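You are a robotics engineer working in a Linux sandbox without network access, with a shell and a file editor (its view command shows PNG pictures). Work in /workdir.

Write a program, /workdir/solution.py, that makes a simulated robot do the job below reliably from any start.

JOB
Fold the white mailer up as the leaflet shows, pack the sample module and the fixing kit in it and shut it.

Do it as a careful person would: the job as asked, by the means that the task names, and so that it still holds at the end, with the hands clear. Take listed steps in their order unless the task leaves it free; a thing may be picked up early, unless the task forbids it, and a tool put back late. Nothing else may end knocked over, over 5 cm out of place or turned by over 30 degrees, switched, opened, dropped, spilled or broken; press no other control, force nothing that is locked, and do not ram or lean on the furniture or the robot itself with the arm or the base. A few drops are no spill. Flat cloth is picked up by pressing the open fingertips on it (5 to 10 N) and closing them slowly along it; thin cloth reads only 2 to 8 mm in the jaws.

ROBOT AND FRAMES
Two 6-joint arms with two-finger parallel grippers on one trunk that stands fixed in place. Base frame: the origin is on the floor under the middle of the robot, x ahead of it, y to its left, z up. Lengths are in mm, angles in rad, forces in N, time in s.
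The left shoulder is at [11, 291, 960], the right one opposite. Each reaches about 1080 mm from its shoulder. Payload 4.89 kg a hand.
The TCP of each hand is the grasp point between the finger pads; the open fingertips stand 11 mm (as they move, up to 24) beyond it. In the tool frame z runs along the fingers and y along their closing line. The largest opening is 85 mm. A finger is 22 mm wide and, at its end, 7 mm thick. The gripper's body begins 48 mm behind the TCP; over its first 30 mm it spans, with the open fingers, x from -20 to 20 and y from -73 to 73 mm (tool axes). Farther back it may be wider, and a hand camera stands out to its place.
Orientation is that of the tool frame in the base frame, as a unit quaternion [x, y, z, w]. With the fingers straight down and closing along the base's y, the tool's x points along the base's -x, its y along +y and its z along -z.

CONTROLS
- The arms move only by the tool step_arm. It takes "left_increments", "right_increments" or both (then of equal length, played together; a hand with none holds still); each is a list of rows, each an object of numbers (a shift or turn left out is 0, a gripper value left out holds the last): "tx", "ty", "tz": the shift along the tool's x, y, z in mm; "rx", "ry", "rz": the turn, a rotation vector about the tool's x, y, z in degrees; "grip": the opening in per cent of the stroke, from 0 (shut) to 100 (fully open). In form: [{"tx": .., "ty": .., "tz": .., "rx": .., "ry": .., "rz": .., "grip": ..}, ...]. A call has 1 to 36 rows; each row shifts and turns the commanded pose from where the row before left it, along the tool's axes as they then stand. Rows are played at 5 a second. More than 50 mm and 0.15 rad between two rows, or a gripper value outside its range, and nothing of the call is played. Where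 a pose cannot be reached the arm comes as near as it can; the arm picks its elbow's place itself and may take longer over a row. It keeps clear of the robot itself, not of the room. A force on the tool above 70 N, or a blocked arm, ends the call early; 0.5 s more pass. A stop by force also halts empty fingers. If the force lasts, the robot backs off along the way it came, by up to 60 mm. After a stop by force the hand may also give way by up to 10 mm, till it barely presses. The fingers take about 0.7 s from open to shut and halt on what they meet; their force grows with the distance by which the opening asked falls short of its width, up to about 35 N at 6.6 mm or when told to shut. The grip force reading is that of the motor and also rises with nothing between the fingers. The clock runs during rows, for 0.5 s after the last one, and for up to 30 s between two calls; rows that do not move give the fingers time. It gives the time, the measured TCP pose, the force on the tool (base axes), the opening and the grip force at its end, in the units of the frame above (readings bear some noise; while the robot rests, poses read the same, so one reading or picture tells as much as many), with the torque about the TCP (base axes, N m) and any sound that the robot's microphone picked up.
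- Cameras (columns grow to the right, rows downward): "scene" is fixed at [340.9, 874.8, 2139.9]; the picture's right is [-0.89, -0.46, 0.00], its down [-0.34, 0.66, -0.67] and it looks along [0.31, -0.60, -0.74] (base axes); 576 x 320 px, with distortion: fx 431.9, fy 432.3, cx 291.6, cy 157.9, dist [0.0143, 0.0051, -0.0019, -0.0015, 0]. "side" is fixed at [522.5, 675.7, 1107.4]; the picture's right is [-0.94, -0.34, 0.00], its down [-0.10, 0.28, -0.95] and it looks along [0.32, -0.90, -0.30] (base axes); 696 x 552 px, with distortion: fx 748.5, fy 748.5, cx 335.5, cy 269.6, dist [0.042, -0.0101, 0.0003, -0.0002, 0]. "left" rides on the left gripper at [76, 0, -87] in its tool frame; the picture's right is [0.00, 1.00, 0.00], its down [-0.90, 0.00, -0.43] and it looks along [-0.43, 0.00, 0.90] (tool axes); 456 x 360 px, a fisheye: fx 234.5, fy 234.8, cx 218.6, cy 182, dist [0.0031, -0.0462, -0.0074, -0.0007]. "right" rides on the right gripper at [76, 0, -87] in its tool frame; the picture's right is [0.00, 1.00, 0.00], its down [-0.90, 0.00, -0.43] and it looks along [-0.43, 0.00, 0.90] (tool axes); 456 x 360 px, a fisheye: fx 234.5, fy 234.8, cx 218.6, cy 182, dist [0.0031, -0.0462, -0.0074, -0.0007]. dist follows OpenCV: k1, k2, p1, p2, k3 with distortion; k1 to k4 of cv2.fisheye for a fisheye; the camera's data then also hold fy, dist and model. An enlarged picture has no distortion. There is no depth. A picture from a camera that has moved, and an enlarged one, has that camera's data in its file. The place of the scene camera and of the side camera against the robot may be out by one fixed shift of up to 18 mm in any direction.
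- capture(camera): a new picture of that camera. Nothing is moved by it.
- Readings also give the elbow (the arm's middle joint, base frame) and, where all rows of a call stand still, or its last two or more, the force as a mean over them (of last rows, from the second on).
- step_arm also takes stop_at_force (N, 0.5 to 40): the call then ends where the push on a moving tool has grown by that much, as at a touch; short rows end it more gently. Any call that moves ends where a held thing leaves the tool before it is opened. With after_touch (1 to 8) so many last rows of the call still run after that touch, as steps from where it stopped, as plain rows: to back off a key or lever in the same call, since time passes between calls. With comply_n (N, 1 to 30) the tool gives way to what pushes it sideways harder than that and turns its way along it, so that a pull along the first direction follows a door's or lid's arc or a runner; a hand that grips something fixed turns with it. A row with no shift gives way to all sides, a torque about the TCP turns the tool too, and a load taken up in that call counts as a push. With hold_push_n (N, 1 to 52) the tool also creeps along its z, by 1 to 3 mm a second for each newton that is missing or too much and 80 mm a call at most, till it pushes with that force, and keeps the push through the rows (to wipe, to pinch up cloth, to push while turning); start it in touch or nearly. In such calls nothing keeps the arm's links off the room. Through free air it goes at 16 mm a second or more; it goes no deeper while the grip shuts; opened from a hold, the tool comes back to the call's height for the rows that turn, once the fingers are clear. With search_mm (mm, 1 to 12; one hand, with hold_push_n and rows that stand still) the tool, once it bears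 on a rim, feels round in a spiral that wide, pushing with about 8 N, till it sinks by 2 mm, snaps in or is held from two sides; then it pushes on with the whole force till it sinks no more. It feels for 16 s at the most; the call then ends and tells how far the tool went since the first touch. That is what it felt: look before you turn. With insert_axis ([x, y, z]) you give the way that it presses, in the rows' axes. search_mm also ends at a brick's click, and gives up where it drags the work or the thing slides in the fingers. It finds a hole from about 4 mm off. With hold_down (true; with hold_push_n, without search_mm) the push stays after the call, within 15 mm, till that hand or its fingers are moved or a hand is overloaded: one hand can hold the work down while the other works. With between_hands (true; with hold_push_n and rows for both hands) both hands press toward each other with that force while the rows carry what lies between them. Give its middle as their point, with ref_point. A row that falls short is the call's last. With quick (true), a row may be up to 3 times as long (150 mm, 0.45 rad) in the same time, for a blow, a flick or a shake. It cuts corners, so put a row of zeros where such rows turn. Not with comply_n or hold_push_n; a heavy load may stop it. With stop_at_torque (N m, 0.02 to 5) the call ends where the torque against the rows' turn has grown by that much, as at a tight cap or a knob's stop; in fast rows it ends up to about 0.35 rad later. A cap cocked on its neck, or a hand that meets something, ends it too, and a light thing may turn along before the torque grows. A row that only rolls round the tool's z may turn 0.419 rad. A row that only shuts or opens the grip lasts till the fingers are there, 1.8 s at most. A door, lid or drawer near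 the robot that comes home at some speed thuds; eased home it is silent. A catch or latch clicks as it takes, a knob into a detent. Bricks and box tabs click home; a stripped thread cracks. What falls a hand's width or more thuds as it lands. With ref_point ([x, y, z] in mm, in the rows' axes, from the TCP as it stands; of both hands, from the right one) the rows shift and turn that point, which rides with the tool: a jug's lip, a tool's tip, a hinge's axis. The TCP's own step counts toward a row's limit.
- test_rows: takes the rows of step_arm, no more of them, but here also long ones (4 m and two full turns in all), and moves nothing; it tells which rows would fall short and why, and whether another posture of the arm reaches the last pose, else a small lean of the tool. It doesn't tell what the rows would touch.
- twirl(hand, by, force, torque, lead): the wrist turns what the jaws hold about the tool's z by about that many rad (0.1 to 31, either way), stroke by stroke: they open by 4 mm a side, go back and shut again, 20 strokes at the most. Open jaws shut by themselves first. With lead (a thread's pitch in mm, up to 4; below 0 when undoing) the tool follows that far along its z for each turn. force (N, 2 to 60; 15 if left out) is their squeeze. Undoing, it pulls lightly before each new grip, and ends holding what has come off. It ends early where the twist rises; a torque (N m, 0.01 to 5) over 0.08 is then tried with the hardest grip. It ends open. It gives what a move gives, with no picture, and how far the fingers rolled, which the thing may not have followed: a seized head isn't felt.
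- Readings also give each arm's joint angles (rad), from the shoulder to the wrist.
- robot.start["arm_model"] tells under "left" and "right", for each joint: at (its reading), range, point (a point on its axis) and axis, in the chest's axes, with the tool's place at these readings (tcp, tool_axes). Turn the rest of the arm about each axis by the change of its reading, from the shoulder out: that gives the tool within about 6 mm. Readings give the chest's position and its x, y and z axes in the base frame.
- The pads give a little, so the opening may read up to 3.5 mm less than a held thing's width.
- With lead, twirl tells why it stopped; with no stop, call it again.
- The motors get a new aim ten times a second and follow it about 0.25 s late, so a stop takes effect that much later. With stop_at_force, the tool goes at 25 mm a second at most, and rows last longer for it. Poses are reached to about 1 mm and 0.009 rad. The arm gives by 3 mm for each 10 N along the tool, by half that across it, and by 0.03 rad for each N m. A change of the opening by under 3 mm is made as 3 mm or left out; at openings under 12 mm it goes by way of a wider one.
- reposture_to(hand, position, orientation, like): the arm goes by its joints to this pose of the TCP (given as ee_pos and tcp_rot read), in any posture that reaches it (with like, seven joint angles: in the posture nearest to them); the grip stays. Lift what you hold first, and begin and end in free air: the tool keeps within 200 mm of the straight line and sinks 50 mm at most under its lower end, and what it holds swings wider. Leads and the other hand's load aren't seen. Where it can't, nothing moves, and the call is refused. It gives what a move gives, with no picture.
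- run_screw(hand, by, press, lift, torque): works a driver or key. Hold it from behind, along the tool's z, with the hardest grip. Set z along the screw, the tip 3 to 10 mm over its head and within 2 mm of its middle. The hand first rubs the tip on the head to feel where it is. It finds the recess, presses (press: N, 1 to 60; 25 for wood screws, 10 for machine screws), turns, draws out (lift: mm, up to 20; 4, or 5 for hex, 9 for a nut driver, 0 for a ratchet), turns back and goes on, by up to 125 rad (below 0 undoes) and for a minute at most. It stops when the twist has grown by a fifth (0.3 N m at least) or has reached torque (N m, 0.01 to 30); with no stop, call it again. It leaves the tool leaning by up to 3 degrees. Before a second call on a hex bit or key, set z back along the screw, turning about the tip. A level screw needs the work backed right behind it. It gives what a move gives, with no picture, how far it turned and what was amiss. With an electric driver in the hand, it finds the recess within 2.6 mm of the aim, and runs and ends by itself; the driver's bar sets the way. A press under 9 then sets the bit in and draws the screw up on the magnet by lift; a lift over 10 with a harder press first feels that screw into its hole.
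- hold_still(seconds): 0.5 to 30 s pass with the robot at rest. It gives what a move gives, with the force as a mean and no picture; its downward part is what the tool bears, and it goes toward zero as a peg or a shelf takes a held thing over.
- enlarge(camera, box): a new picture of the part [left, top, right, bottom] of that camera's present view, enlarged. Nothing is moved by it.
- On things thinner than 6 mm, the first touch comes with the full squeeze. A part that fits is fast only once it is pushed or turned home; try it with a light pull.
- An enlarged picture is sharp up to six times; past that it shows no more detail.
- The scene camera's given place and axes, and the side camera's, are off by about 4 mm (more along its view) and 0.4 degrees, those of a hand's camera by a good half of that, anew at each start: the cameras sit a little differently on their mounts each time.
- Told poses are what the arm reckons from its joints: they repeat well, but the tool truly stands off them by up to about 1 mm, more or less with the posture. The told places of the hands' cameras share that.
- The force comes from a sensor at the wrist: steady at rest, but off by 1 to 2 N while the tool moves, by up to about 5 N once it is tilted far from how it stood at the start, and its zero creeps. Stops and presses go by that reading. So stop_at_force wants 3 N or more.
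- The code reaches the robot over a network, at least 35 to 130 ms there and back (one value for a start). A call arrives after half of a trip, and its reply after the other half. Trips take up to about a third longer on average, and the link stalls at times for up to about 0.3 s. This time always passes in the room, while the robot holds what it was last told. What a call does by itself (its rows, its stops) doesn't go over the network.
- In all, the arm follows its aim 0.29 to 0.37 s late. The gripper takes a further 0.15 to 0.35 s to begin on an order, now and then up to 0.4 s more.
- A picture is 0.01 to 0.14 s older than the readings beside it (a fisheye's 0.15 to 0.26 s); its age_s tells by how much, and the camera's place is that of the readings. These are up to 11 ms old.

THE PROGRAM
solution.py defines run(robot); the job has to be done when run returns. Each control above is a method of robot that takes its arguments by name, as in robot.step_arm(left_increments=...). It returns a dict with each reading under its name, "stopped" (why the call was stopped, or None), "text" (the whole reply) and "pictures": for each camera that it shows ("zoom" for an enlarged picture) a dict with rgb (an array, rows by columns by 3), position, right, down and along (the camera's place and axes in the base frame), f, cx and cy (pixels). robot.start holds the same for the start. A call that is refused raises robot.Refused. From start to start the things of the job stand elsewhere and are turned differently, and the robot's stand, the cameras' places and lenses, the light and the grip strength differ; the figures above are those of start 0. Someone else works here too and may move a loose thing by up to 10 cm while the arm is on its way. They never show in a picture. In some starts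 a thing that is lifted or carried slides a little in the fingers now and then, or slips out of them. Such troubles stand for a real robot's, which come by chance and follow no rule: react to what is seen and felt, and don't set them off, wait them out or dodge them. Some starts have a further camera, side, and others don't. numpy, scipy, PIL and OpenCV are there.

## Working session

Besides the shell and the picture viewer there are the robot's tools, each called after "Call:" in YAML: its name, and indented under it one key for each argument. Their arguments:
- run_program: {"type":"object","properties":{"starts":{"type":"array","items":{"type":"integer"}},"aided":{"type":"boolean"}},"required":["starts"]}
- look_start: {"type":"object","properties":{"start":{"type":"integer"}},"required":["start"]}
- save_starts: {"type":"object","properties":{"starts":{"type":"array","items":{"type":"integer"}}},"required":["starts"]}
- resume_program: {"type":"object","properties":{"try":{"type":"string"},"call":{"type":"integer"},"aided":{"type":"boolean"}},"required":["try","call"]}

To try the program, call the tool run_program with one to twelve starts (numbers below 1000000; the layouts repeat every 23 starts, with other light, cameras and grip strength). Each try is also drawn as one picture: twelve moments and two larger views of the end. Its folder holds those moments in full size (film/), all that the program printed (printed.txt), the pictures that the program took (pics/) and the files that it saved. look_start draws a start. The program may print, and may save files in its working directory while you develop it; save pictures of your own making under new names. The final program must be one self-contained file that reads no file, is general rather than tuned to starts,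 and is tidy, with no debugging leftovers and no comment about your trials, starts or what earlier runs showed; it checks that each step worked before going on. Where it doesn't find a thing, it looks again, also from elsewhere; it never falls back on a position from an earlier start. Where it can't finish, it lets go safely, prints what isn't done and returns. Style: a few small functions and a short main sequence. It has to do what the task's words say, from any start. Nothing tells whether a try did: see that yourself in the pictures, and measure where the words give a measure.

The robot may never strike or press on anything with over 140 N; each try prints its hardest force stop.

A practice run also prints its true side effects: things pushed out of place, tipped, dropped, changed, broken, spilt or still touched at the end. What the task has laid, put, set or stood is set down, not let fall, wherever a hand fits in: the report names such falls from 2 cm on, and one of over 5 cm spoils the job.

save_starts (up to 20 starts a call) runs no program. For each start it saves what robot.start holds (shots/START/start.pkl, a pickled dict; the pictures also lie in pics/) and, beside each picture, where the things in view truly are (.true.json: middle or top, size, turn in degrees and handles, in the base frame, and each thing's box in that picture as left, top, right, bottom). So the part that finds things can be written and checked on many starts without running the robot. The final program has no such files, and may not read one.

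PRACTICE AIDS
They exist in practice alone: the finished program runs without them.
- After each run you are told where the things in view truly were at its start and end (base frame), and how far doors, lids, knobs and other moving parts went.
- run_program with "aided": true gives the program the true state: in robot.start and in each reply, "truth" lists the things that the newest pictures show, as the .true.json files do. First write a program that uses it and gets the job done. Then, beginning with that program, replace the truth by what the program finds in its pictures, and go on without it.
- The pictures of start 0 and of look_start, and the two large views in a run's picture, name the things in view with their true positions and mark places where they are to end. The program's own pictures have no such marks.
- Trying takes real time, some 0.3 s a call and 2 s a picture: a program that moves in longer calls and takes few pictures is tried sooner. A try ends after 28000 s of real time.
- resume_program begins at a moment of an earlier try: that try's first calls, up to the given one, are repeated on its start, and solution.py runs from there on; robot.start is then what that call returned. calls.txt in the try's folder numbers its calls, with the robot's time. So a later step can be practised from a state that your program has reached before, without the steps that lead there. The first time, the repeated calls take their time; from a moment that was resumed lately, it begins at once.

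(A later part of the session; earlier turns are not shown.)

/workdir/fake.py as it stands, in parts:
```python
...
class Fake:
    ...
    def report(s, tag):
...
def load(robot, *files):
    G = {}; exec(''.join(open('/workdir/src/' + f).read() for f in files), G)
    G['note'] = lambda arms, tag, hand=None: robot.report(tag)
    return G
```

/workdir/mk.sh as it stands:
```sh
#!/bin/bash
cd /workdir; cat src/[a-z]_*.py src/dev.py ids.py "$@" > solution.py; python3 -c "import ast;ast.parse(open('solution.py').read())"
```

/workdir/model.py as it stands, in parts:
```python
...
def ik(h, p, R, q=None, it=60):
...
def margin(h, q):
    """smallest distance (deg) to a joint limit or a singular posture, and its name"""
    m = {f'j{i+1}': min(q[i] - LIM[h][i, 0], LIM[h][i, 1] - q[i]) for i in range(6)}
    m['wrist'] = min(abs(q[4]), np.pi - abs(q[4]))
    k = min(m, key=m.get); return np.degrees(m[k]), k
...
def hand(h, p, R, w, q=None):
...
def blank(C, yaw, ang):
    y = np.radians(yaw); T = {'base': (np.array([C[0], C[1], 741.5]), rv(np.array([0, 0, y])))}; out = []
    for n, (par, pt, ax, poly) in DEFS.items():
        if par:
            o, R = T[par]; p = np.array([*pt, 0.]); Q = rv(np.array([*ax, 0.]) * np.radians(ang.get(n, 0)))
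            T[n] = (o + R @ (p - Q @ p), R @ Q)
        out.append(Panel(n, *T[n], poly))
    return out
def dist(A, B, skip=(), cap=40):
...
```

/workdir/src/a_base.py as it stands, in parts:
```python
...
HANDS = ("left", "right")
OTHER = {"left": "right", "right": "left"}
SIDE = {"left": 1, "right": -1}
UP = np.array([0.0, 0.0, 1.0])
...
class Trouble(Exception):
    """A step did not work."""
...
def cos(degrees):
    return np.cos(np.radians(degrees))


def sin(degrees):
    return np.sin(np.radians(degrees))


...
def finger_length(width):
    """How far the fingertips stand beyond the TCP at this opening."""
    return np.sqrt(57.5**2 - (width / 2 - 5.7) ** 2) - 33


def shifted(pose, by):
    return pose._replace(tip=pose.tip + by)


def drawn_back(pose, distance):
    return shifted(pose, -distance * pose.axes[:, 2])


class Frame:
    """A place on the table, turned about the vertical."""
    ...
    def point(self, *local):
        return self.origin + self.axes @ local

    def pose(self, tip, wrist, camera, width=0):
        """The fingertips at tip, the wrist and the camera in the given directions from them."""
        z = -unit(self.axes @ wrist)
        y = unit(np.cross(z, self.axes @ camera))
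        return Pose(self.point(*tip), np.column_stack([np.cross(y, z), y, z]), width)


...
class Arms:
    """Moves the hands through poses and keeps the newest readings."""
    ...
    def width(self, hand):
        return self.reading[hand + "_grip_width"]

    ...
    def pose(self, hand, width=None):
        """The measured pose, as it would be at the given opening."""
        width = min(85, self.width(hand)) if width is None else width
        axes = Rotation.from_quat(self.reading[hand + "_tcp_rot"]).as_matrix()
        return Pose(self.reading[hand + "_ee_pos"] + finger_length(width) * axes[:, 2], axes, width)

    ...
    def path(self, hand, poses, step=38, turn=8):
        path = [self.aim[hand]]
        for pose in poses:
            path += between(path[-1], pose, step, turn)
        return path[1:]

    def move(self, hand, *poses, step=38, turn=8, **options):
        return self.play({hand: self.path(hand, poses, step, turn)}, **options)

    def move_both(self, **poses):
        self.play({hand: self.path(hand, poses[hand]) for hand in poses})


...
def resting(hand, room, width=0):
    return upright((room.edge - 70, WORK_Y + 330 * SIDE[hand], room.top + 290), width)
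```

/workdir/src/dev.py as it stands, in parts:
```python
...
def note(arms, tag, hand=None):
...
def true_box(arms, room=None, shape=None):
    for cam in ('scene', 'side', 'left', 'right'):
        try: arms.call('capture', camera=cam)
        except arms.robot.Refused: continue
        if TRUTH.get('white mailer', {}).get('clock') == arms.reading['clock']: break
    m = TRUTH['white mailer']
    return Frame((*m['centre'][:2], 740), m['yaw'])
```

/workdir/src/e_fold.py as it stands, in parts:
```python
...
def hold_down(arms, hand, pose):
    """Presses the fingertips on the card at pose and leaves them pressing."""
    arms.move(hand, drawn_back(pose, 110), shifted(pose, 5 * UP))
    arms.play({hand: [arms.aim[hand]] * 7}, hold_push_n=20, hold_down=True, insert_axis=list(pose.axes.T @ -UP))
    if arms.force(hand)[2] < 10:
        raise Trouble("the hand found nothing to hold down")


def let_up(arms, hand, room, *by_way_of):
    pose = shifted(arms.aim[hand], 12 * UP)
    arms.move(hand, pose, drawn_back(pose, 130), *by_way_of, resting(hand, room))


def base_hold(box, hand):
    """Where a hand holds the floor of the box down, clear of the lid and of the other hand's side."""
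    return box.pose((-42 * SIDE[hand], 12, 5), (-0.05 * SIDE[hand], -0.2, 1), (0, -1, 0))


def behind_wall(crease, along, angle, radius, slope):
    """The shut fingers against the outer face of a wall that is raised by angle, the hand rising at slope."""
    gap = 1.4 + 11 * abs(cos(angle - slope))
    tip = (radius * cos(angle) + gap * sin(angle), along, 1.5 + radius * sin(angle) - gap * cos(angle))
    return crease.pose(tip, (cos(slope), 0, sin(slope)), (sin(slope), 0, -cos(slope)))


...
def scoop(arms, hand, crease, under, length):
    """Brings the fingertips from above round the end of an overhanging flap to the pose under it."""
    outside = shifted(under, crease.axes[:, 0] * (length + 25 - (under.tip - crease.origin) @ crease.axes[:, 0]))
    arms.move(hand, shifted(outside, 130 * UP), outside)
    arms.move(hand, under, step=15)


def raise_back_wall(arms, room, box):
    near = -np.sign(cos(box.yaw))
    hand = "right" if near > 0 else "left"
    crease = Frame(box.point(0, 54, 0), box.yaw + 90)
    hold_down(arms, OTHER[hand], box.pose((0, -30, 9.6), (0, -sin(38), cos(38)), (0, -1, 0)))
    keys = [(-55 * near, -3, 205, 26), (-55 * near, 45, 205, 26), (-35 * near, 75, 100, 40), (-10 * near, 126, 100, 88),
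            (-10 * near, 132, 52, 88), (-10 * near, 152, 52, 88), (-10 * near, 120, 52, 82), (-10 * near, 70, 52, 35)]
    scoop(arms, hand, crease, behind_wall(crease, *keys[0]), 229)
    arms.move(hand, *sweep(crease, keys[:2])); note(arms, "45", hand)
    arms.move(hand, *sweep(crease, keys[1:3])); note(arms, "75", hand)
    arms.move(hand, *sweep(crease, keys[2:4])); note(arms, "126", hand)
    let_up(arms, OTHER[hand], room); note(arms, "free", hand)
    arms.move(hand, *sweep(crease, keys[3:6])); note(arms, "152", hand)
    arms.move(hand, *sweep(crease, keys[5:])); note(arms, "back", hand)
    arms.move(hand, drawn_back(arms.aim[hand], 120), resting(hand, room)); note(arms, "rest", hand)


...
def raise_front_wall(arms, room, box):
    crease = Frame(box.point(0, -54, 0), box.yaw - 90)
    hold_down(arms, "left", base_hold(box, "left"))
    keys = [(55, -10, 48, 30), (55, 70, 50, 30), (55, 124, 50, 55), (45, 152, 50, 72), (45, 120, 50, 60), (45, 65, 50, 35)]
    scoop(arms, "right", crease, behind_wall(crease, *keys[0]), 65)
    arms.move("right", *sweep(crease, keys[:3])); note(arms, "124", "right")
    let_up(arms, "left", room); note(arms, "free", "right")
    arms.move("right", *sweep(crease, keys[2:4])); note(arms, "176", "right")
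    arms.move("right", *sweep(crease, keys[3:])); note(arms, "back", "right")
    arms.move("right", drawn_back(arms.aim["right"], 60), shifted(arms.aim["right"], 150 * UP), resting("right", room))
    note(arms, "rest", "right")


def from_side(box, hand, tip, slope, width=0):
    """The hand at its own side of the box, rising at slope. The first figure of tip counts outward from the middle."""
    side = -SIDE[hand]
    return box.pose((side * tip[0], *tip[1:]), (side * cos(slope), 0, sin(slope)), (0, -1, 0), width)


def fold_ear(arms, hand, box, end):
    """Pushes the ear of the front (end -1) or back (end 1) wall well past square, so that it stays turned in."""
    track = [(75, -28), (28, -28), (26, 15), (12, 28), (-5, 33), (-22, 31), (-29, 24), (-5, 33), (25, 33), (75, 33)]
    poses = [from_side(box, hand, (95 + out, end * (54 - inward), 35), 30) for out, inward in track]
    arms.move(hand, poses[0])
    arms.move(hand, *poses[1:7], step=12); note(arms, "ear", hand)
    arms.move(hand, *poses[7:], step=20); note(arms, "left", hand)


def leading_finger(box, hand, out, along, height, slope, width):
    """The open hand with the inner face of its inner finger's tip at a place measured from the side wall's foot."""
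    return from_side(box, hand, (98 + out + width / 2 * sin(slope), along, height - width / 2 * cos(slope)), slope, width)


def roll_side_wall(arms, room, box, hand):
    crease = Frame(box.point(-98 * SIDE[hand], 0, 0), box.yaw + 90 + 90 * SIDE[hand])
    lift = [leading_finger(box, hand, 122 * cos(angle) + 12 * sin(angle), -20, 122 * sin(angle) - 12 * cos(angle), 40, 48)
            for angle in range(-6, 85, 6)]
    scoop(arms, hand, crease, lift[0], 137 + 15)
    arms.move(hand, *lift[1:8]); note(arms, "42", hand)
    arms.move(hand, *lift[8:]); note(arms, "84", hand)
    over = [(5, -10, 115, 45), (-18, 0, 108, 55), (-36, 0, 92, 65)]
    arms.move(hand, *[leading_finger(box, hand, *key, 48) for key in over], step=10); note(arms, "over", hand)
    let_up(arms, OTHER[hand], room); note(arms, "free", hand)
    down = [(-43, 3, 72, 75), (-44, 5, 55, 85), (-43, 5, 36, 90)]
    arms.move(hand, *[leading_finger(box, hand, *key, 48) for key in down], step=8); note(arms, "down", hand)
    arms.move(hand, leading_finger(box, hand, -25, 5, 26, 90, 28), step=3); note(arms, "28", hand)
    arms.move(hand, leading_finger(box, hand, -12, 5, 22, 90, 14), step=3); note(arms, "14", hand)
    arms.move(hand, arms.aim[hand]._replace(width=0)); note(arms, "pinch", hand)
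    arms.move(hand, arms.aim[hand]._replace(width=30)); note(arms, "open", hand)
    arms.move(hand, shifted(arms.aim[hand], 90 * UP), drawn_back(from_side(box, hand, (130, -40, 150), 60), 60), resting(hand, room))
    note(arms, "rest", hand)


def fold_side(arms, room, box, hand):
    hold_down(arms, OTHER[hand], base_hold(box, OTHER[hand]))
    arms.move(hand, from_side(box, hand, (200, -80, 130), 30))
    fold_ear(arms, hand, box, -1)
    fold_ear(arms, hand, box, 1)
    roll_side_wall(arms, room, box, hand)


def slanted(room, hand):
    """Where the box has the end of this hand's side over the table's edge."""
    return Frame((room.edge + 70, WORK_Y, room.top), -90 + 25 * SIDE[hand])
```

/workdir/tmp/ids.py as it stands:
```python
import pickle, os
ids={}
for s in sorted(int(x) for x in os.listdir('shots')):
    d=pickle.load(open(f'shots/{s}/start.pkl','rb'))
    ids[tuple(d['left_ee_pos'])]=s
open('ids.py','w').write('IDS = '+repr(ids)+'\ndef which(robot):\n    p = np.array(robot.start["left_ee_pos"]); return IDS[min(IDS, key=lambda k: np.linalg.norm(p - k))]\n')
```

```bash
cd /workdir && sed -n '64,100p' runs/020_start24/calls.txt | tr '\n' ';' && cat > tmp/h1.py <<'E'
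import sys,types; sys.path.insert(0,'.')
from fake import *
rb=Fake(24,605); G=load(rb,'a_base.py','d_push.py','e_fold.py'); g=types.SimpleNamespace(**G)
box=g.Frame((675,-100,740),-115)
def shapes(h,pose):
    p=pose.tip-g.finger_length(pose.width)*pose.axes[:,2]; q,e=M.ik(h,p,pose.axes,it=200); return M.hand(h,p,pose.axes,pose.width,q),round(e),M.margin(h,q)
for tip,wr in (((-80,25,5),(-.55,-.1,.82)),((-75,25,5),(-.6,-.05,.8)),((-75,22,5),(-.7,-.05,.7)),((-70,25,5),(-.7,-.1,.7))):
    H,e,m=shapes('left',box.pose(tip,wr,(0,-1,0)))
    print(tip,wr,e,m,[M.dist(H,M.blank(box.origin,box.yaw,dict(F=F,B=B,L=2)),skip=(('pad','base'),('finger','base'))) for F,B in ((120,78),(142,78),(146,85))])
    crease=g.Frame(box.point(0,-54,0),box.yaw-90)
    R,e,m=shapes('right',g.behind_wall(crease,45,152,50,72)); print('   hands',M.dist(H,R,cap=80),M.dist(R,M.blank(box.origin,box.yaw,dict(F=142,B=80)),skip=(('pad','F'),('finger','F'))))
E
python3 tmp/h1.py
```

```text
64 132.8 s step_arm;65 135.2 s step_arm;66 136.5 s step_arm;67 139.8 s step_arm;68 139.9 s capture;69 143.0 s step_arm;70 144.6 s step_arm;71 148.3 s step_arm;72 149.6 s step_arm;73 151.2 s step_arm;74 154.7 s step_arm;75 154.8 s capture;76 158.1 s step_arm;77 160.2 s step_arm;78 163.7 s step_arm;79 165.0 s step_arm;80 170.6 s step_arm;81 174.3 s step_arm;82 176.0 s step_arm;83 179.9 s step_arm;84 183.8 s step_arm;85 183.9 s capture;86 187.5 s step_arm;87 189.6 s step_arm;88 191.9 s step_arm;89 194.1 s step_arm;90 197.8 s step_arm;91 199.9 s step_arm;92 201.2 s step_arm;93 205.0 s step_arm;94 207.1 s step_arm;95 209.2 s step_arm;(-80, 25, 5) (-0.55, -0.1, 0.82) 0 (np.float64(55.718210941448504), 'wrist') [(2.8, 'finger+', 'lo'), (2.8, 'finger+', 'lo'), (-6.8, 'block', 'lw')]
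   hands (64.5, 'coupler-', 'coupler+') (21.6, 'pad-', 'base')
(-75, 25, 5) (-0.6, -0.05, 0.8) 0 (np.float64(53.32622771895662), 'wrist') [(-1.7, 'block', 'lw'), (-1.7, 'block', 'lw'), (-5.1, 'block', 'lw')]
   hands (67.5, 'coupler-', 'coupler+') (21.6, 'pad-', 'base')
(-75, 22, 5) (-0.7, -0.05, 0.7) 0 (np.float64(45.70377240439169), 'wrist') [(4.4, 'finger+', 'lo'), (2.8, 'link-', 'F'), (2.1, 'link-', 'F')]
   hands (79.9, 'coupler-', 'coupler+') (21.6, 'pad-', 'base')
(-70, 25, 5) (-0.7, -0.1, 0.7) 0 (np.float64(44.94598962237869), 'wrist') [(6.9, 'block', 'lw'), (3.4, 'link-', 'F'), (1.1, 'link-', 'F')]
   hands (74.2, 'coupler-', 'coupler+') (21.6, 'pad-', 'base')
```

View /workdir/runs/020_start24/film.png

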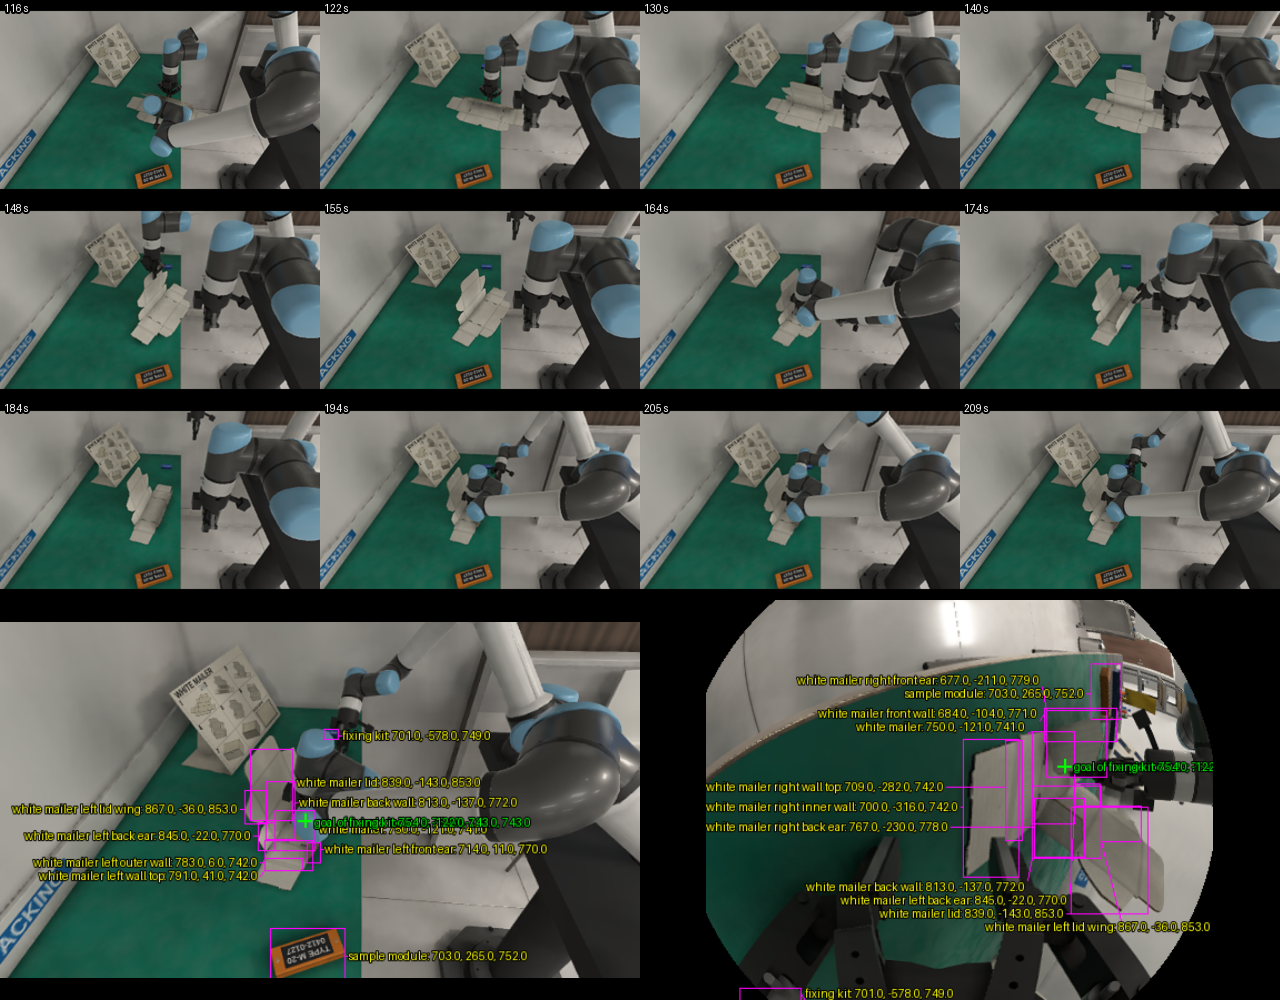

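```bash
cd /workdir && cat > tmp/h2.py <<'E'
import sys,types,itertools; sys.path.insert(0,'.')
from fake import *
rb=Fake(24,605); G=load(rb,'a_base.py','d_push.py','e_fold.py'); g=types.SimpleNamespace(**G)
box=g.Frame((675,-100,740),-115)
def shapes(h,pose,ik=False):
    p=pose.tip-g.finger_length(pose.width)*pose.axes[:,2]; return M.hand(h,p,pose.axes,pose.width)
B1=[p for p in M.blank(box.origin,box.yaw,dict(F=140,B=82,L=2)) if p.n in('F','lfe','B','lbe','L','lw','T')]
crease=g.Frame(box.point(0,-54,0),box.yaw-90)
R=shapes('right',g.behind_wall(crease,45,152,50,72))
res=[]
for u,v,a,b,c in itertools.product((-70,-55),(16,22,28,34),(0,-.3,-.6,-1,-1.4),(0,-.12,-.24),((0,-1,0),(-1,-1,0),(1,-1,0),(-1,0,0))):
    if c==(-1,0,0) and a<-.5: continue
    H=shapes('left',box.pose((u,v,5),(a,b,1),c)); d=M.dist(H,B1,cap=20)
    res.append((d[0],u,v,a,b,c,d[1:],M.dist(H,R,cap=60)[0] if d[0]>2 else 0))
for r in sorted(res,key=lambda r:-r[0])[:16]: print(r)
E
time python3 tmp/h2.py
```

```text
(9.4, -70, 28, -1.4, -0.12, (0, -1, 0), ('link-', 'F'), 60)
(8.4, -55, 28, -1.4, -0.12, (0, -1, 0), ('link-', 'F'), 60)
(7.3, -70, 28, -1.4, 0, (0, -1, 0), ('link+', 'lbe'), 60)
(7.3, -55, 28, -1.4, 0, (0, -1, 0), ('link+', 'lbe'), 60)
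(7.1, -70, 34, -1.4, -0.24, (0, -1, 0), ('link+', 'lbe'), 60)
(7.1, -55, 34, -1.4, -0.24, (0, -1, 0), ('link+', 'lbe'), 60)
(6.9, -70, 34, -1, -0.24, (0, -1, 0), ('block', 'lw'), 60)
(6.6, -70, 22, -1.4, 0, (0, -1, 0), ('link-', 'F'), 60)
(6.4, -70, 28, -1, -0.12, (0, -1, 0), ('block', 'lw'), 60)
(6.4, -70, 28, -1.4, -0.24, (0, -1, 0), ('link-', 'F'), 60)
(6.2, -55, 22, -1.4, 0, (0, -1, 0), ('link-', 'F'), 60)
(6.0, -70, 22, -1, 0, (0, -1, 0), ('block', 'lw'), 60)
(6.0, -70, 28, -1, 0, (0, -1, 0), ('block', 'lw'), 60)
(5.8, -70, 34, -1, -0.12, (0, -1, 0), ('link+', 'lbe'), 60)
(5.4, -70, 34, 0, -0.24, (0, -1, 0), ('block', 'L'), 17.5)
(5.4, -55, 34, 0, -0.24, (0, -1, 0), ('block', 'L'), 11.6)
real	0m5.111s
user	0m5.200s
sys	0m0.045s
```

```bash
cd /workdir && python3 - <<'E'
s=open('src/e_fold.py').read()
s=s.replace("""    return box.pose((-42 * SIDE[hand], 12, 5), (-0.05 * SIDE[hand], -0.2, 1), (0, -1, 0))""","""    return box.pose((-55 * SIDE[hand], 27, 8), (-1.1 * SIDE[hand], -0.1, 1), (0, -1, 0))""")
s=s.replace("""    let_up(arms, "left", room); note(arms, "free", "right")
""","")
s=s.replace("""    hold_down(arms, OTHER[hand], base_hold(box, OTHER[hand]))
    arms.move(hand, from_side""","""    arms.move(hand, from_side""")
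s=s.replace("""    arms.move("right", drawn_back(arms.aim["right"], 60), shifted(arms.aim["right"], 150 * UP), resting("right", room))
""","""    arms.move("right", drawn_back(arms.aim["right"], 60))
""")
s=s.replace("""    let_up(arms, OTHER[hand], room); note(arms, "free", hand)
    down =""","""    down =""")
open('src/e_fold.py','w').write(s)
E
cat > exp/e12.py <<'E'
def run(robot):
    arms = Arms(robot); room = types.SimpleNamespace(edge=605, top=740)
    for h in HANDS: arms.aim[h] = arms.pose(h, 0)
    try:
        box = true_box(arms); note(arms, 'look')
        raise_front_wall(arms, room, box)
        fold_side(arms, room, box, 'right')
        let_up(arms, 'left', room)
        box = true_box(arms); note(arms, 'look')
    except Trouble as e:
        note(arms, f'TROUBLE {e}')
E
./mk.sh exp/e12.py; cat > tmp/f2.py <<'E'
import sys,types; sys.path.insert(0,'.')
from fake import *
rb=Fake(24,605); G=load(rb,'a_base.py','d_push.py','e_fold.py'); g=types.SimpleNamespace(**G)
room=types.SimpleNamespace(edge=605,top=740); arms=g.Arms(rb)
arms.move_both(left=[g.resting('left',room)],right=[g.resting('right',room)]); rb.report('rest')
A1=g.Frame((692,-109,740),-115)
g.raise_front_wall(arms,room,A1); g.fold_side(arms,room,A1,'right')
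E
python3 tmp/f2.py
```

```text
30s row116 ear joint(17, 'j3', 'r') dq(21, 'r')
```

Call:
resume_program:
  try: "020_start24"
  call: 74
  aided: true

```text
start 24: the program ran to its end; ended at 222 s after 29 calls; force stops 0; side effects: none; picture: runs/021_start24/film.png
truly, at the start (base frame, mm): white mailer middle [764.0, -138.0, 741.0], turned -90.0 degrees; sample module middle [703.0, 186.0, 752.0], turned 27.0 degrees; white mailer inside top [768.0, -138.0, 743.0], turned -90.0 degrees; fixing kit middle [701.0, -578.0, 749.0], turned -1.0 degrees; white mailer right inner wall middle [763.0, -340.0, 741.0], turned to 0.0 degrees (shut 90.0, open 0.0); white mailer left front ear middle [679.0, -19.0, 741.0], turned to -0.0 degrees (shut 90.0, open 0.0); white mailer right wall top middle [763.0, -305.0, 741.0], turned to 0.0 degrees (shut 90.0, open 0.0); white mailer right front ear middle [678.0, -257.0, 741.0], turned to -0.0 degrees (shut 90.0, open 0.0); white mailer left inner wall middle [765.0, 64.0, 741.0], turned to 0.0 degrees (shut 90.0, open 0.0); white mailer left wall top middle [765.0, 29.0, 741.0], turned to 0.0 degrees (shut 90.0, open 0.0); white mailer right outer wall middle [763.0, -269.0, 741.0], turned to -0.0 degrees (shut 90.0, open 0.0); white mailer left outer wall middle [764.0, -7.0, 741.0], turned to -0.0 degrees (shut 90.0, open 0.0)
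truly, at the end (base frame, mm): white mailer middle [705.0, -118.0, 741.0], turned -108.0 degrees; sample module middle [703.0, 265.0, 752.0], turned 23.0 degrees; white mailer inside top [709.0, -120.0, 743.0], turned -108.0 degrees; fixing kit middle [701.0, -578.0, 749.0], turned -1.0 degrees; white mailer right inner wall middle [642.0, -308.0, 756.0], turned to 0.9 degrees (shut 90.0, open 0.0); white mailer right lid wing middle [750.0, -250.0, 855.0], turned to 0.0 degrees (shut 90.0, open 0.0); white mailer right front ear middle [608.0, -211.0, 771.0], turned to 2.0 degrees (shut 90.0, open 0.0); white mailer right wall top middle [653.0, -276.0, 743.0], turned to 20.6 degrees (shut 90.0, open 0.0); white mailer left front ear middle [682.0, 15.0, 771.0], turned to -2.6 degrees (shut 90.0, open 0.0); white mailer right outer wall middle [664.0, -243.0, 742.0], turned to 0.4 degrees (shut 90.0, open 0.0); white mailer right back ear middle [730.0, -252.0, 771.0], turned to -7.3 degrees (shut 90.0, open 0.0); white mailer tuck flap middle [803.0, -151.0, 934.0], turned to 0.2 degrees (shut 90.0, open 0.0); white mailer left inner wall middle [769.0, 73.0, 743.0], turned to -0.0 degrees (shut 90.0, open 0.0); white mailer left wall top middle [758.0, 40.0, 742.0], turned to 0.1 degrees (shut 90.0, open 0.0); white mailer lid middle [785.0, -145.0, 855.0], turned to 2.7 degrees (shut 90.0, open 0.0); white mailer left outer wall middle [747.0, 6.0, 742.0], turned to 0.6 degrees (shut 90.0, open 0.0)
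truly, parts that move: white mailer right inner wall turns from 90 (shut) to 0 (open) degrees: 0 at the start, -0.1 to 1.1 on the way, 0.9 at the end; white mailer left front ear turns from 90 (shut) to 0 (open) degrees: -0 at the start, -13.9 to 0.2 on the way, -2.6 at the end; white mailer right wall top turns from 90 (shut) to 0 (open) degrees: 0 at the start, 0 to 21.2 on the way, 20.6 at the end; white mailer right front ear turns from 90 (shut) to 0 (open) degrees: -0 at the start, -13.9 to 2 on the way, 2 at the end; white mailer left inner wall turns from 90 (shut) to 0 (open) degrees: 0 at the start, 0 to 0 on the way, -0 at the end; white mailer left wall top turns from 90 (shut) to 0 (open) degrees: 0 at the start, 0 to 0.1 on the way, 0.1 at the end; white mailer right outer wall turns from 90 (shut) to 0 (open) degrees: -0 at the start, -0.9 to 0.6 on the way, 0.4 at the end; white mailer left outer wall turns from 90 (shut) to 0 (open) degrees: -0 at the start, -0 to 0.8 on the way, 0.6 at the end
#1 look  L=3 rbe=-7 (692,-109,741;-115,0) 
#6 124 F=-1,2,3 w=0.0 F=114 B=78 lbe=-8 (697,-117,741;-113,0) 
#7 176 F=-8,-2,8 w=0.0 F=142 lfe=-14 rfe=-14 
#8 back F=1,0,1 w=0.0 F=72 lfe=-2 rfe=-2 ?rbe
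#9 rest F=1,1,0 w=0.0 (698,-117,741;-113,0) 
#12 ear F=0,-2,0 w=0.0 F=120 B=76 rfe=1 (704,-117,741;-110,0) 
#13 left F=2,-1,-2 w=0.0 F=72 ?rbe
#15 ear F=2,-1,-2 w=0.0 B=74 
#16 left F=1,-2,-2 w=0.0 
#19 42 F=2,-1,-2 w=48.3 rt=21 (705,-118,741;-109,0) ?rbe
#20 84 F=1,-1,-2 w=48.3 (706,-118,741;-109,0) ?rbe
#21 over F=0,-1,0 w=48.3 ?rt
#22 down F=1,0,2 w=48.3 (706,-118,741;-108,0) 
#23 28 F=1,0,0 w=28.5 
#24 14 F=0,0,0 w=14.4 
#25 pinch F=0,0,0 w=0.0 
#26 open F=0,0,1 w=30.0 
#27 rest F=0,1,0 w=0.0 (705,-118,741;-108,0) ?rt
#29 look  ?F,B,lbe
```

```bash
cd /workdir && cat >> src/e_fold.py <<'E'


def front_hold(box, hand, width):
    """Where a hand takes the front wall by its faces, away from the other hand's side."""
    return box.pose((-45 * SIDE[hand], -54, 14), UP, (-SIDE[hand], 0, 0), width)


def take_front_wall(arms, hand, box):
    here = shifted(front_hold(box, hand, 70), 8 * UP)
    arms.move(hand, shifted(here, 200 * UP), shifted(here, 80 * UP), here)
    arms.move(hand, front_hold(box, hand, 0))
    if not 1 < arms.width(hand) < 5:
        raise Trouble("the front wall is not between the fingers")
    note(arms, "gripped", hand)
E
cat > exp/e12.py <<'E'
def run(robot):
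    arms = Arms(robot); room = types.SimpleNamespace(edge=605, top=740)
    for h in HANDS: arms.aim[h] = arms.pose(h, 0)
    try:
        let_up(arms, 'left', room)
        arms.move('right', shifted(arms.aim['right'], 100 * UP), resting('right', room))
        box = true_box(arms); note(arms, 'look')
        take_front_wall(arms, 'left', box)
        fold_side(arms, room, box, 'right')
        arms.move('left', arms.aim['left']._replace(width=60)); note(arms, 'released', 'left')
        arms.move('left', shifted(arms.aim['left'], 200 * UP), resting('left', room))
        box = true_box(arms); note(arms, 'look')
    except Trouble as e:
        note(arms, f'TROUBLE {e}')
E
./mk.sh exp/e12.py; sed -i 's/^g.raise_front_wall(arms,room,A1); /g.take_front_wall(arms,"left",A1); /' tmp/f2.py; python3 tmp/f2.py
```

```text
35s row128 down hands(30.5, 'block', 'coupler+')
37s row133 28 hands(30.7, 'block', 'coupler+')
38s row136 14 hands(33.9, 'block', 'coupler+')
39s row137 pinch hands(38.7, 'block', 'coupler+')
40s row138 open hands(34.5, 'block', 'coupler+')
43s row151 rest hands(34.4, 'block', 'coupler+')
```

Call:
resume_program:
  try: "021_start24"
  call: 83
  aided: true

```text
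start 24: the program ran to its end; ended at 240 s after 26 calls; force stops 0; side effects: none; picture: runs/022_start24/film.png
truly, at the start (base frame, mm): white mailer middle [764.0, -138.0, 741.0], turned -90.0 degrees; sample module middle [703.0, 186.0, 752.0], turned 27.0 degrees; white mailer inside top [768.0, -138.0, 743.0], turned -90.0 degrees; fixing kit middle [701.0, -578.0, 749.0], turned -1.0 degrees; white mailer right inner wall middle [763.0, -340.0, 741.0], turned to 0.0 degrees (shut 90.0, open 0.0); white mailer left front ear middle [679.0, -19.0, 741.0], turned to -0.0 degrees (shut 90.0, open 0.0); white mailer right wall top middle [763.0, -305.0, 741.0], turned to 0.0 degrees (shut 90.0, open 0.0); white mailer right front ear middle [678.0, -257.0, 741.0], turned to -0.0 degrees (shut 90.0, open 0.0); white mailer left inner wall middle [765.0, 64.0, 741.0], turned to 0.0 degrees (shut 90.0, open 0.0); white mailer left wall top middle [765.0, 29.0, 741.0], turned to 0.0 degrees (shut 90.0, open 0.0); white mailer right outer wall middle [763.0, -269.0, 741.0], turned to -0.0 degrees (shut 90.0, open 0.0); white mailer left outer wall middle [764.0, -7.0, 741.0], turned to -0.0 degrees (shut 90.0, open 0.0)
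truly, at the end (base frame, mm): white mailer middle [697.0, -116.0, 741.0], turned -113.0 degrees; sample module middle [703.0, 265.0, 752.0], turned 23.0 degrees; white mailer inside top [701.0, -117.0, 743.0], turned -113.0 degrees; fixing kit middle [701.0, -578.0, 749.0], turned -1.0 degrees; white mailer right lid wing middle [732.0, -251.0, 855.0], turned to 0.0 degrees (shut 90.0, open 0.0); white mailer right inner wall middle [618.0, -302.0, 743.0], turned to 0.8 degrees (shut 90.0, open 0.0); white mailer right wall top middle [632.0, -269.0, 742.0], turned to 0.9 degrees (shut 90.0, open 0.0); white mailer right front ear middle [620.0, -191.0, 778.0], turned to 77.8 degrees (shut 90.0, open 0.0); white mailer right back ear middle [705.0, -248.0, 772.0], turned to 3.4 degrees (shut 90.0, open 0.0); white mailer left front ear middle [684.0, 19.0, 771.0], turned to -2.5 degrees (shut 90.0, open 0.0); white mailer right outer wall middle [646.0, -236.0, 742.0], turned to 0.0 degrees (shut 90.0, open 0.0); white mailer tuck flap middle [800.0, -159.0, 931.0], turned to -1.3 degrees (shut 90.0, open 0.0); white mailer left inner wall middle [776.0, 71.0, 743.0], turned to -0.0 degrees (shut 90.0, open 0.0); white mailer lid middle [775.0, -149.0, 855.0], turned to -6.8 degrees (shut 90.0, open 0.0); white mailer left wall top middle [762.0, 38.0, 742.0], turned to 0.1 degrees (shut 90.0, open 0.0); white mailer front wall middle [638.0, -91.0, 772.0], turned to 72.6 degrees (shut 90.0, open 0.0)
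truly, parts that move: white mailer right inner wall turns from 90 (shut) to 0 (open) degrees: 0 at the start, 0 to 0.8 on the way, 0.8 at the end; white mailer left front ear turns from 90 (shut) to 0 (open) degrees: -0 at the start, -13.9 to 0.2 on the way, -2.5 at the end; white mailer right wall top turns from 90 (shut) to 0 (open) degrees: 0 at the start, 0 to 1.2 on the way, 0.9 at the end; white mailer right front ear turns from 90 (shut) to 0 (open) degrees: -0 at the start, -13.9 to 154.7 on the way, 77.8 at the end; white mailer left inner wall turns from 90 (shut) to 0 (open) degrees: 0 at the start, 0 to 0 on the way, -0 at the end; white mailer left wall top turns from 90 (shut) to 0 (open) degrees: 0 at the start, 0 to 0.1 on the way, 0.1 at the end; white mailer right outer wall turns from 90 (shut) to 0 (open) degrees: -0 at the start, -1.5 to 0.2 on the way, 0 at the end; white mailer left outer wall turns from 90 (shut) to 0 (open) degrees: -0 at the start, -0 to 0.8 on the way, 0.7 at the end
#3 look  F=72 B=78 L=3 lfe=-2 rfe=-2 rbe=-7 (698,-117,741;-113,0) ?F,B
#5 gripped F=1,0,4 w=2.7 F=90 lbe=-8 (697,-116,742;-113,0) 
#8 ear F=2,-3,-2 w=0.0 B=76 rfe=155 (697,-115,742;-113,0) 
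#9 left F=2,-1,-2 w=0.0 rfe=79 (697,-116,742;-113,0) 
#11 ear F=7,-12,5 w=0.0 B=123 L=-22 rbe=1 (693,-111,741;-115,0) 
#12 left F=2,-1,-3 w=0.0 B=80 ro=-2 rbe=3 (697,-116,742;-113,1) ?L
#15 42 F=2,-2,-2 w=48.3 B=78 L=-7 
#16 84 F=2,-1,-2 w=48.3 ?L
#17 over F=1,-1,-1 w=48.3 
#18 down F=0,0,0 w=48.3 ?lbe
#19 28 F=0,0,0 w=28.5 ?lbe
#20 14 F=0,0,1 w=14.4 ?L
#21 pinch F=0,0,0 w=0.0 ?L
#22 open F=0,0,1 w=30.0 ?L
#23 rest F=0,0,0 w=0.0 (697,-115,742;-113,1) 
#24 released F=0,0,0 w=60.8 F=73 ro=0 (697,-116,741;-113,0) 
#26 look  ?B,lbe
```

```bash
cd /workdir && python3 - <<'E'
s=open('src/e_fold.py').read()
s=s.replace("""    track = [(75, -28), (28, -28), (26, 15), (12, 28), (-5, 33), (-22, 31), (-29, 24), (-5, 33), (25, 33), (75, 33)]
    poses = [from_side(box, hand, (95 + out, end * (54 - inward), 35), 30) for out, inward in track]
    arms.move(hand, poses[0])
    arms.move(hand, *poses[1:7], step=12); note(arms, "ear", hand)
    arms.move(hand, *poses[7:], step=20); note(arms, "left", hand)""","""    track = [(75, -32), (34, -32), (34, -5), (26, 15), (12, 28), (-5, 33), (-22, 31), (-29, 24), (-5, 33), (25, 33), (75, 33)]
    poses = [from_side(box, hand, (95 + out, end * (54 - inward), 20), 30) for out, inward in track]
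    arms.move(hand, poses[0])
    arms.move(hand, *poses[1:4], step=12); note(arms, "ear0", hand)
    arms.move(hand, *poses[4:8], step=12); note(arms, "ear", hand)
    arms.move(hand, *poses[8:], step=20); note(arms, "left", hand)""")
a=s.index("    lift = [leading_finger"); b=s.index("    over = [")
s=s[:a]+"""    lift = [(118, -20, -32), (108, -20, -5), (98, -20, 20), (85, -20, 48), (62, -20, 78), (35, -15, 100)]
    lift = [leading_finger(box, hand, *key, 40, 48) for key in lift]
    scoop(arms, hand, crease, lift[0], 137 + 15)
    arms.move(hand, *lift[1:4], step=14); note(arms, "42", hand)
    arms.move(hand, *lift[4:], step=14); note(arms, "84", hand)
"""+s[b:]
s=s.replace("over = [(5, -10, 115, 45), (-18, 0, 108, 55), (-36, 0, 92, 65)]","over = [(5, -10, 110, 45), (-18, 0, 105, 55), (-36, 0, 92, 65)]")
open('src/e_fold.py','w').write(s)
E
cat > exp/e12.py <<'E'
def run(robot):
    arms = Arms(robot); room = types.SimpleNamespace(edge=605, top=740)
    for h in HANDS: arms.aim[h] = arms.pose(h, 0)
    try:
        box = Frame((697,-116,740),-113)
        fold_ear(arms, 'right', box, 1)
        roll_side_wall(arms, room, box, 'right')
        arms.move('left', arms.aim['left']._replace(width=60)); note(arms, 'released', 'left')
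        arms.move('left', shifted(arms.aim['left'], 200 * UP), resting('left', room))
        box = true_box(arms); note(arms, 'look')
    except Trouble as e:
        note(arms, f'TROUBLE {e}')
E
./mk.sh exp/e12.py; python3 tmp/f2.py
```

```text
15s row55 ear table(9.3, 'coupler-', 'r')
17s row62 left table(10.3, 'coupler-', 'r')
21s row74 ear0 table(9.3, 'coupler-', 'r')
23s row81 ear table(9.3, 'coupler-', 'r')
25s row88 left table(9.3, 'coupler-', 'r')
37s row130 down hands(30.5, 'block', 'coupler+')
38s row135 28 hands(30.7, 'block', 'coupler+')
40s row138 14 hands(33.9, 'block', 'coupler+')
40s row139 pinch hands(38.7, 'block', 'coupler+')
41s row140 open hands(34.5, 'block', 'coupler+')
44s row153 rest hands(34.4, 'block', 'coupler+')
```

Call:
resume_program:
  try: "022_start24"
  call: 92
  aided: true

```text
start 24: the program ran to its end; ended at 217 s after 7 calls; force stops 1, the hardest at 85 N; side effects: sp box front is still touched; sp box right inner is still touched; picture: runs/023_start24/film.png
truly, at the start (base frame, mm): white mailer middle [764.0, -138.0, 741.0], turned -90.0 degrees; sample module middle [703.0, 186.0, 752.0], turned 27.0 degrees; white mailer inside top [768.0, -138.0, 743.0], turned -90.0 degrees; fixing kit middle [701.0, -578.0, 749.0], turned -1.0 degrees; white mailer right inner wall middle [763.0, -340.0, 741.0], turned to 0.0 degrees (shut 90.0, open 0.0); white mailer left front ear middle [679.0, -19.0, 741.0], turned to -0.0 degrees (shut 90.0, open 0.0); white mailer right wall top middle [763.0, -305.0, 741.0], turned to 0.0 degrees (shut 90.0, open 0.0); white mailer right front ear middle [678.0, -257.0, 741.0], turned to -0.0 degrees (shut 90.0, open 0.0); white mailer left inner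 wall middle [765.0, 64.0, 741.0], turned to 0.0 degrees (shut 90.0, open 0.0); white mailer left wall top middle [765.0, 29.0, 741.0], turned to 0.0 degrees (shut 90.0, open 0.0); white mailer right outer wall middle [763.0, -269.0, 741.0], turned to -0.0 degrees (shut 90.0, open 0.0); white mailer left outer wall middle [764.0, -7.0, 741.0], turned to -0.0 degrees (shut 90.0, open 0.0)
truly, at the end (base frame, mm): white mailer middle [699.0, -109.0, 742.0], turned -113.0 degrees; sample module middle [703.0, 265.0, 752.0], turned 23.0 degrees; white mailer inside top [702.0, -111.0, 743.0], turned -113.0 degrees; fixing kit middle [701.0, -578.0, 749.0], turned -1.0 degrees; white mailer front wall middle [649.0, -88.0, 774.0], turned to 90.5 degrees (shut 90.0, open 0.0); white mailer right inner wall middle [621.0, -291.0, 759.0], turned to 21.2 degrees (shut 90.0, open 0.0); white mailer left front ear middle [695.0, 21.0, 773.0], turned to -2.5 degrees (shut 90.0, open 0.0); white mailer right wall top middle [633.0, -263.0, 742.0], turned to 9.3 degrees (shut 90.0, open 0.0); white mailer left outer wall middle [750.0, 11.0, 742.0], turned to 0.1 degrees (shut 90.0, open 0.0); white mailer right outer wall middle [647.0, -230.0, 741.0], turned to 0.2 degrees (shut 90.0, open 0.0); white mailer back wall middle [757.0, -134.0, 773.0], turned to 73.5 degrees (shut 90.0, open 0.0); white mailer left wall top middle [764.0, 44.0, 743.0], turned to 0.1 degrees (shut 90.0, open 0.0); white mailer left back ear middle [805.0, -26.0, 771.0], turned to -7.4 degrees (shut 90.0, open 0.0); white mailer right front ear middle [632.0, -189.0, 772.0], turned to 78.6 degrees (shut 90.0, open 0.0); white mailer right back ear middle [696.0, -218.0, 778.0], turned to 76.0 degrees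 (shut 90.0, open 0.0); white mailer lid middle [777.0, -143.0, 855.0], turned to 2.5 degrees (shut 90.0, open 0.0)
truly, parts that move: white mailer right inner wall turns from 90 (shut) to 0 (open) degrees: 0 at the start, 0 to 21.2 on the way, 21.2 at the end; white mailer left front ear turns from 90 (shut) to 0 (open) degrees: -0 at the start, -2.5 to -0 on the way, -2.5 at the end; white mailer right wall top turns from 90 (shut) to 0 (open) degrees: 0 at the start, 0 to 9.4 on the way, 9.3 at the end; white mailer right front ear turns from 90 (shut) to 0 (open) degrees: -0 at the start, -2.5 to 154.7 on the way, 78.6 at the end; white mailer left inner wall turns from 90 (shut) to 0 (open) degrees: 0 at the start, 0 to 0 on the way, 0 at the end; white mailer left wall top turns from 90 (shut) to 0 (open) degrees: 0 at the start, 0 to 0.1 on the way, 0.1 at the end; white mailer right outer wall turns from 90 (shut) to 0 (open) degrees: -0 at the start, -0 to 0.2 on the way, 0.2 at the end; white mailer left outer wall turns from 90 (shut) to 0 (open) degrees: -0 at the start, -0 to 0.2 on the way, 0.1 at the end
#2 ear0 F=3,-2,-2 w=0.0 F=90 B=88 lfe=-2 rfe=79 lbe=-7 rbe=46 (696,-116,742;-114,0) 
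#3 ear F=1,-2,-1 w=0.0 B=76 L=2 rbe=150 (697,-115,742;-113,0) ?lbe
#4 left F=2,0,-2 w=0.0 B=74 rbe=76 
   #7 note: stopped in row 8 (right hand): the force on the tool passed its limit at 85 N (the readings are from after the stop); the commanded pose is now the measured one
#7 TROUBLE stopped in row 8 (right hand): the force on the tool passed its limit at 85 N (the readings are from after the stop); the commanded pose is now the measured one  rt=9 ri=21 (698,-109,742;-113,0)
```

```bash
cd /workdir && cat > tmp/endpic.py <<'E'
import sys,cv2
im=cv2.imread(f'/workdir/runs/{sys.argv[1]}/film.png'); cv2.imwrite('/workdir/tmp/end.png',im[595:])
E
python3 tmp/endpic.py 023_start24; tail -4 runs/023_start24/calls.txt; ls runs/023_start24/pics | tail -4
```

```text
96 211.3 s step_arm
97 213.6 s step_arm
98 214.9 s step_arm
99 217.1 s step_armls: cannot access 'runs/023_start24/pics': No such file or directory
```

View /workdir/tmp/end.png

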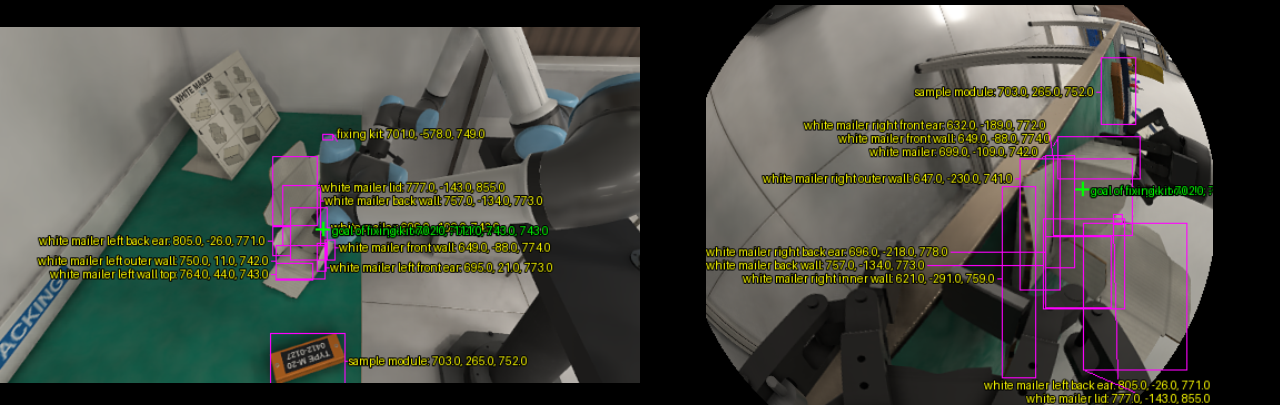

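```bash
cd /workdir && python3 - <<'E'
s=open('src/e_fold.py').read()
a=s.index("    lift = [(118"); b=s.index("    over = [")
s=s[:a]+"""    lift = [(115, -32, -34, 40, 0), (113, -32, 0, 40, 0), (108, -32, 30, 40, 0), (95, -30, 58, 40, 0), (75, -25, 82, 40, 0),
            (50, -20, 98, 40, 24), (25, -15, 107, 40, 48)]
    lift = [leading_finger(box, hand, *key) for key in lift]
    scoop(arms, hand, crease, lift[0], 137 + 15)
    arms.move(hand, *lift[1:4], step=14); note(arms, "42", hand)
    arms.move(hand, *lift[4:], step=14); note(arms, "84", hand)
"""+s[b:]
s=s.replace("""step=10); note(arms, "over", hand)
""","""step=10); note(arms, "over", hand)
    arms.move(OTHER[hand], front_hold(box, OTHER[hand], 0), turn=3); note(arms, "square", hand)
""")
s=s.replace("""def front_hold(box, hand, width):""","""def front_hold(box, hand, width, lean=0):""")
s=s.replace("""box.pose((-45 * SIDE[hand], -54, 14), UP, (-SIDE[hand], 0, 0), width)""","""box.pose((-45 * SIDE[hand], -54 - 12.5 * sin(lean), 1.5 + 12.5 * cos(lean)), (0, -sin(lean), cos(lean)), (-SIDE[hand], 0, 0), width)""")
open('src/e_fold.py','w').write(s)
E
cat > exp/e12.py <<'E'
def run(robot):
    arms = Arms(robot); room = types.SimpleNamespace(edge=605, top=740)
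    for h in HANDS: arms.aim[h] = arms.pose(h, 0)
    try:
        arms.move('right', shifted(arms.aim['right'], 60 * UP))
        box = slanted(room, 'right')
        arms.move('left', shifted(arms.aim['left'], 5 * UP), shifted(front_hold(box, 'left', 0, 15), 5 * UP), front_hold(box, 'left', 0, 15), step=10, turn=4); note(arms, 'moved', 'left')
        roll_side_wall(arms, room, box, 'right')
        arms.move('left', arms.aim['left']._replace(width=60)); note(arms, 'released', 'left')
        arms.move('left', shifted(arms.aim['left'], 200 * UP), resting('left', room))
        box = true_box(arms); note(arms, 'look')
    except Trouble as e:
        note(arms, f'TROUBLE {e}')
E
./mk.sh exp/e12.py; sed -i 's/(692,-109,740)/(675,-100,740)/' tmp/f2.py; python3 tmp/f2.py
```

```text
13s row48 ear0 joint(18, 'j3', 'r')
21s row74 ear0 table(9.3, 'coupler-', 'r')
23s row81 ear table(9.3, 'coupler-', 'r')
25s row88 left table(9.3, 'coupler-', 'r')
38s row133 down hands(30.5, 'block', 'coupler+')
40s row138 28 hands(30.7, 'block', 'coupler+')
41s row141 14 hands(33.9, 'block', 'coupler+')
42s row142 pinch hands(38.7, 'block', 'coupler+')
42s row143 open hands(34.5, 'block', 'coupler+')
46s row156 rest hands(34.4, 'block', 'coupler+')
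```

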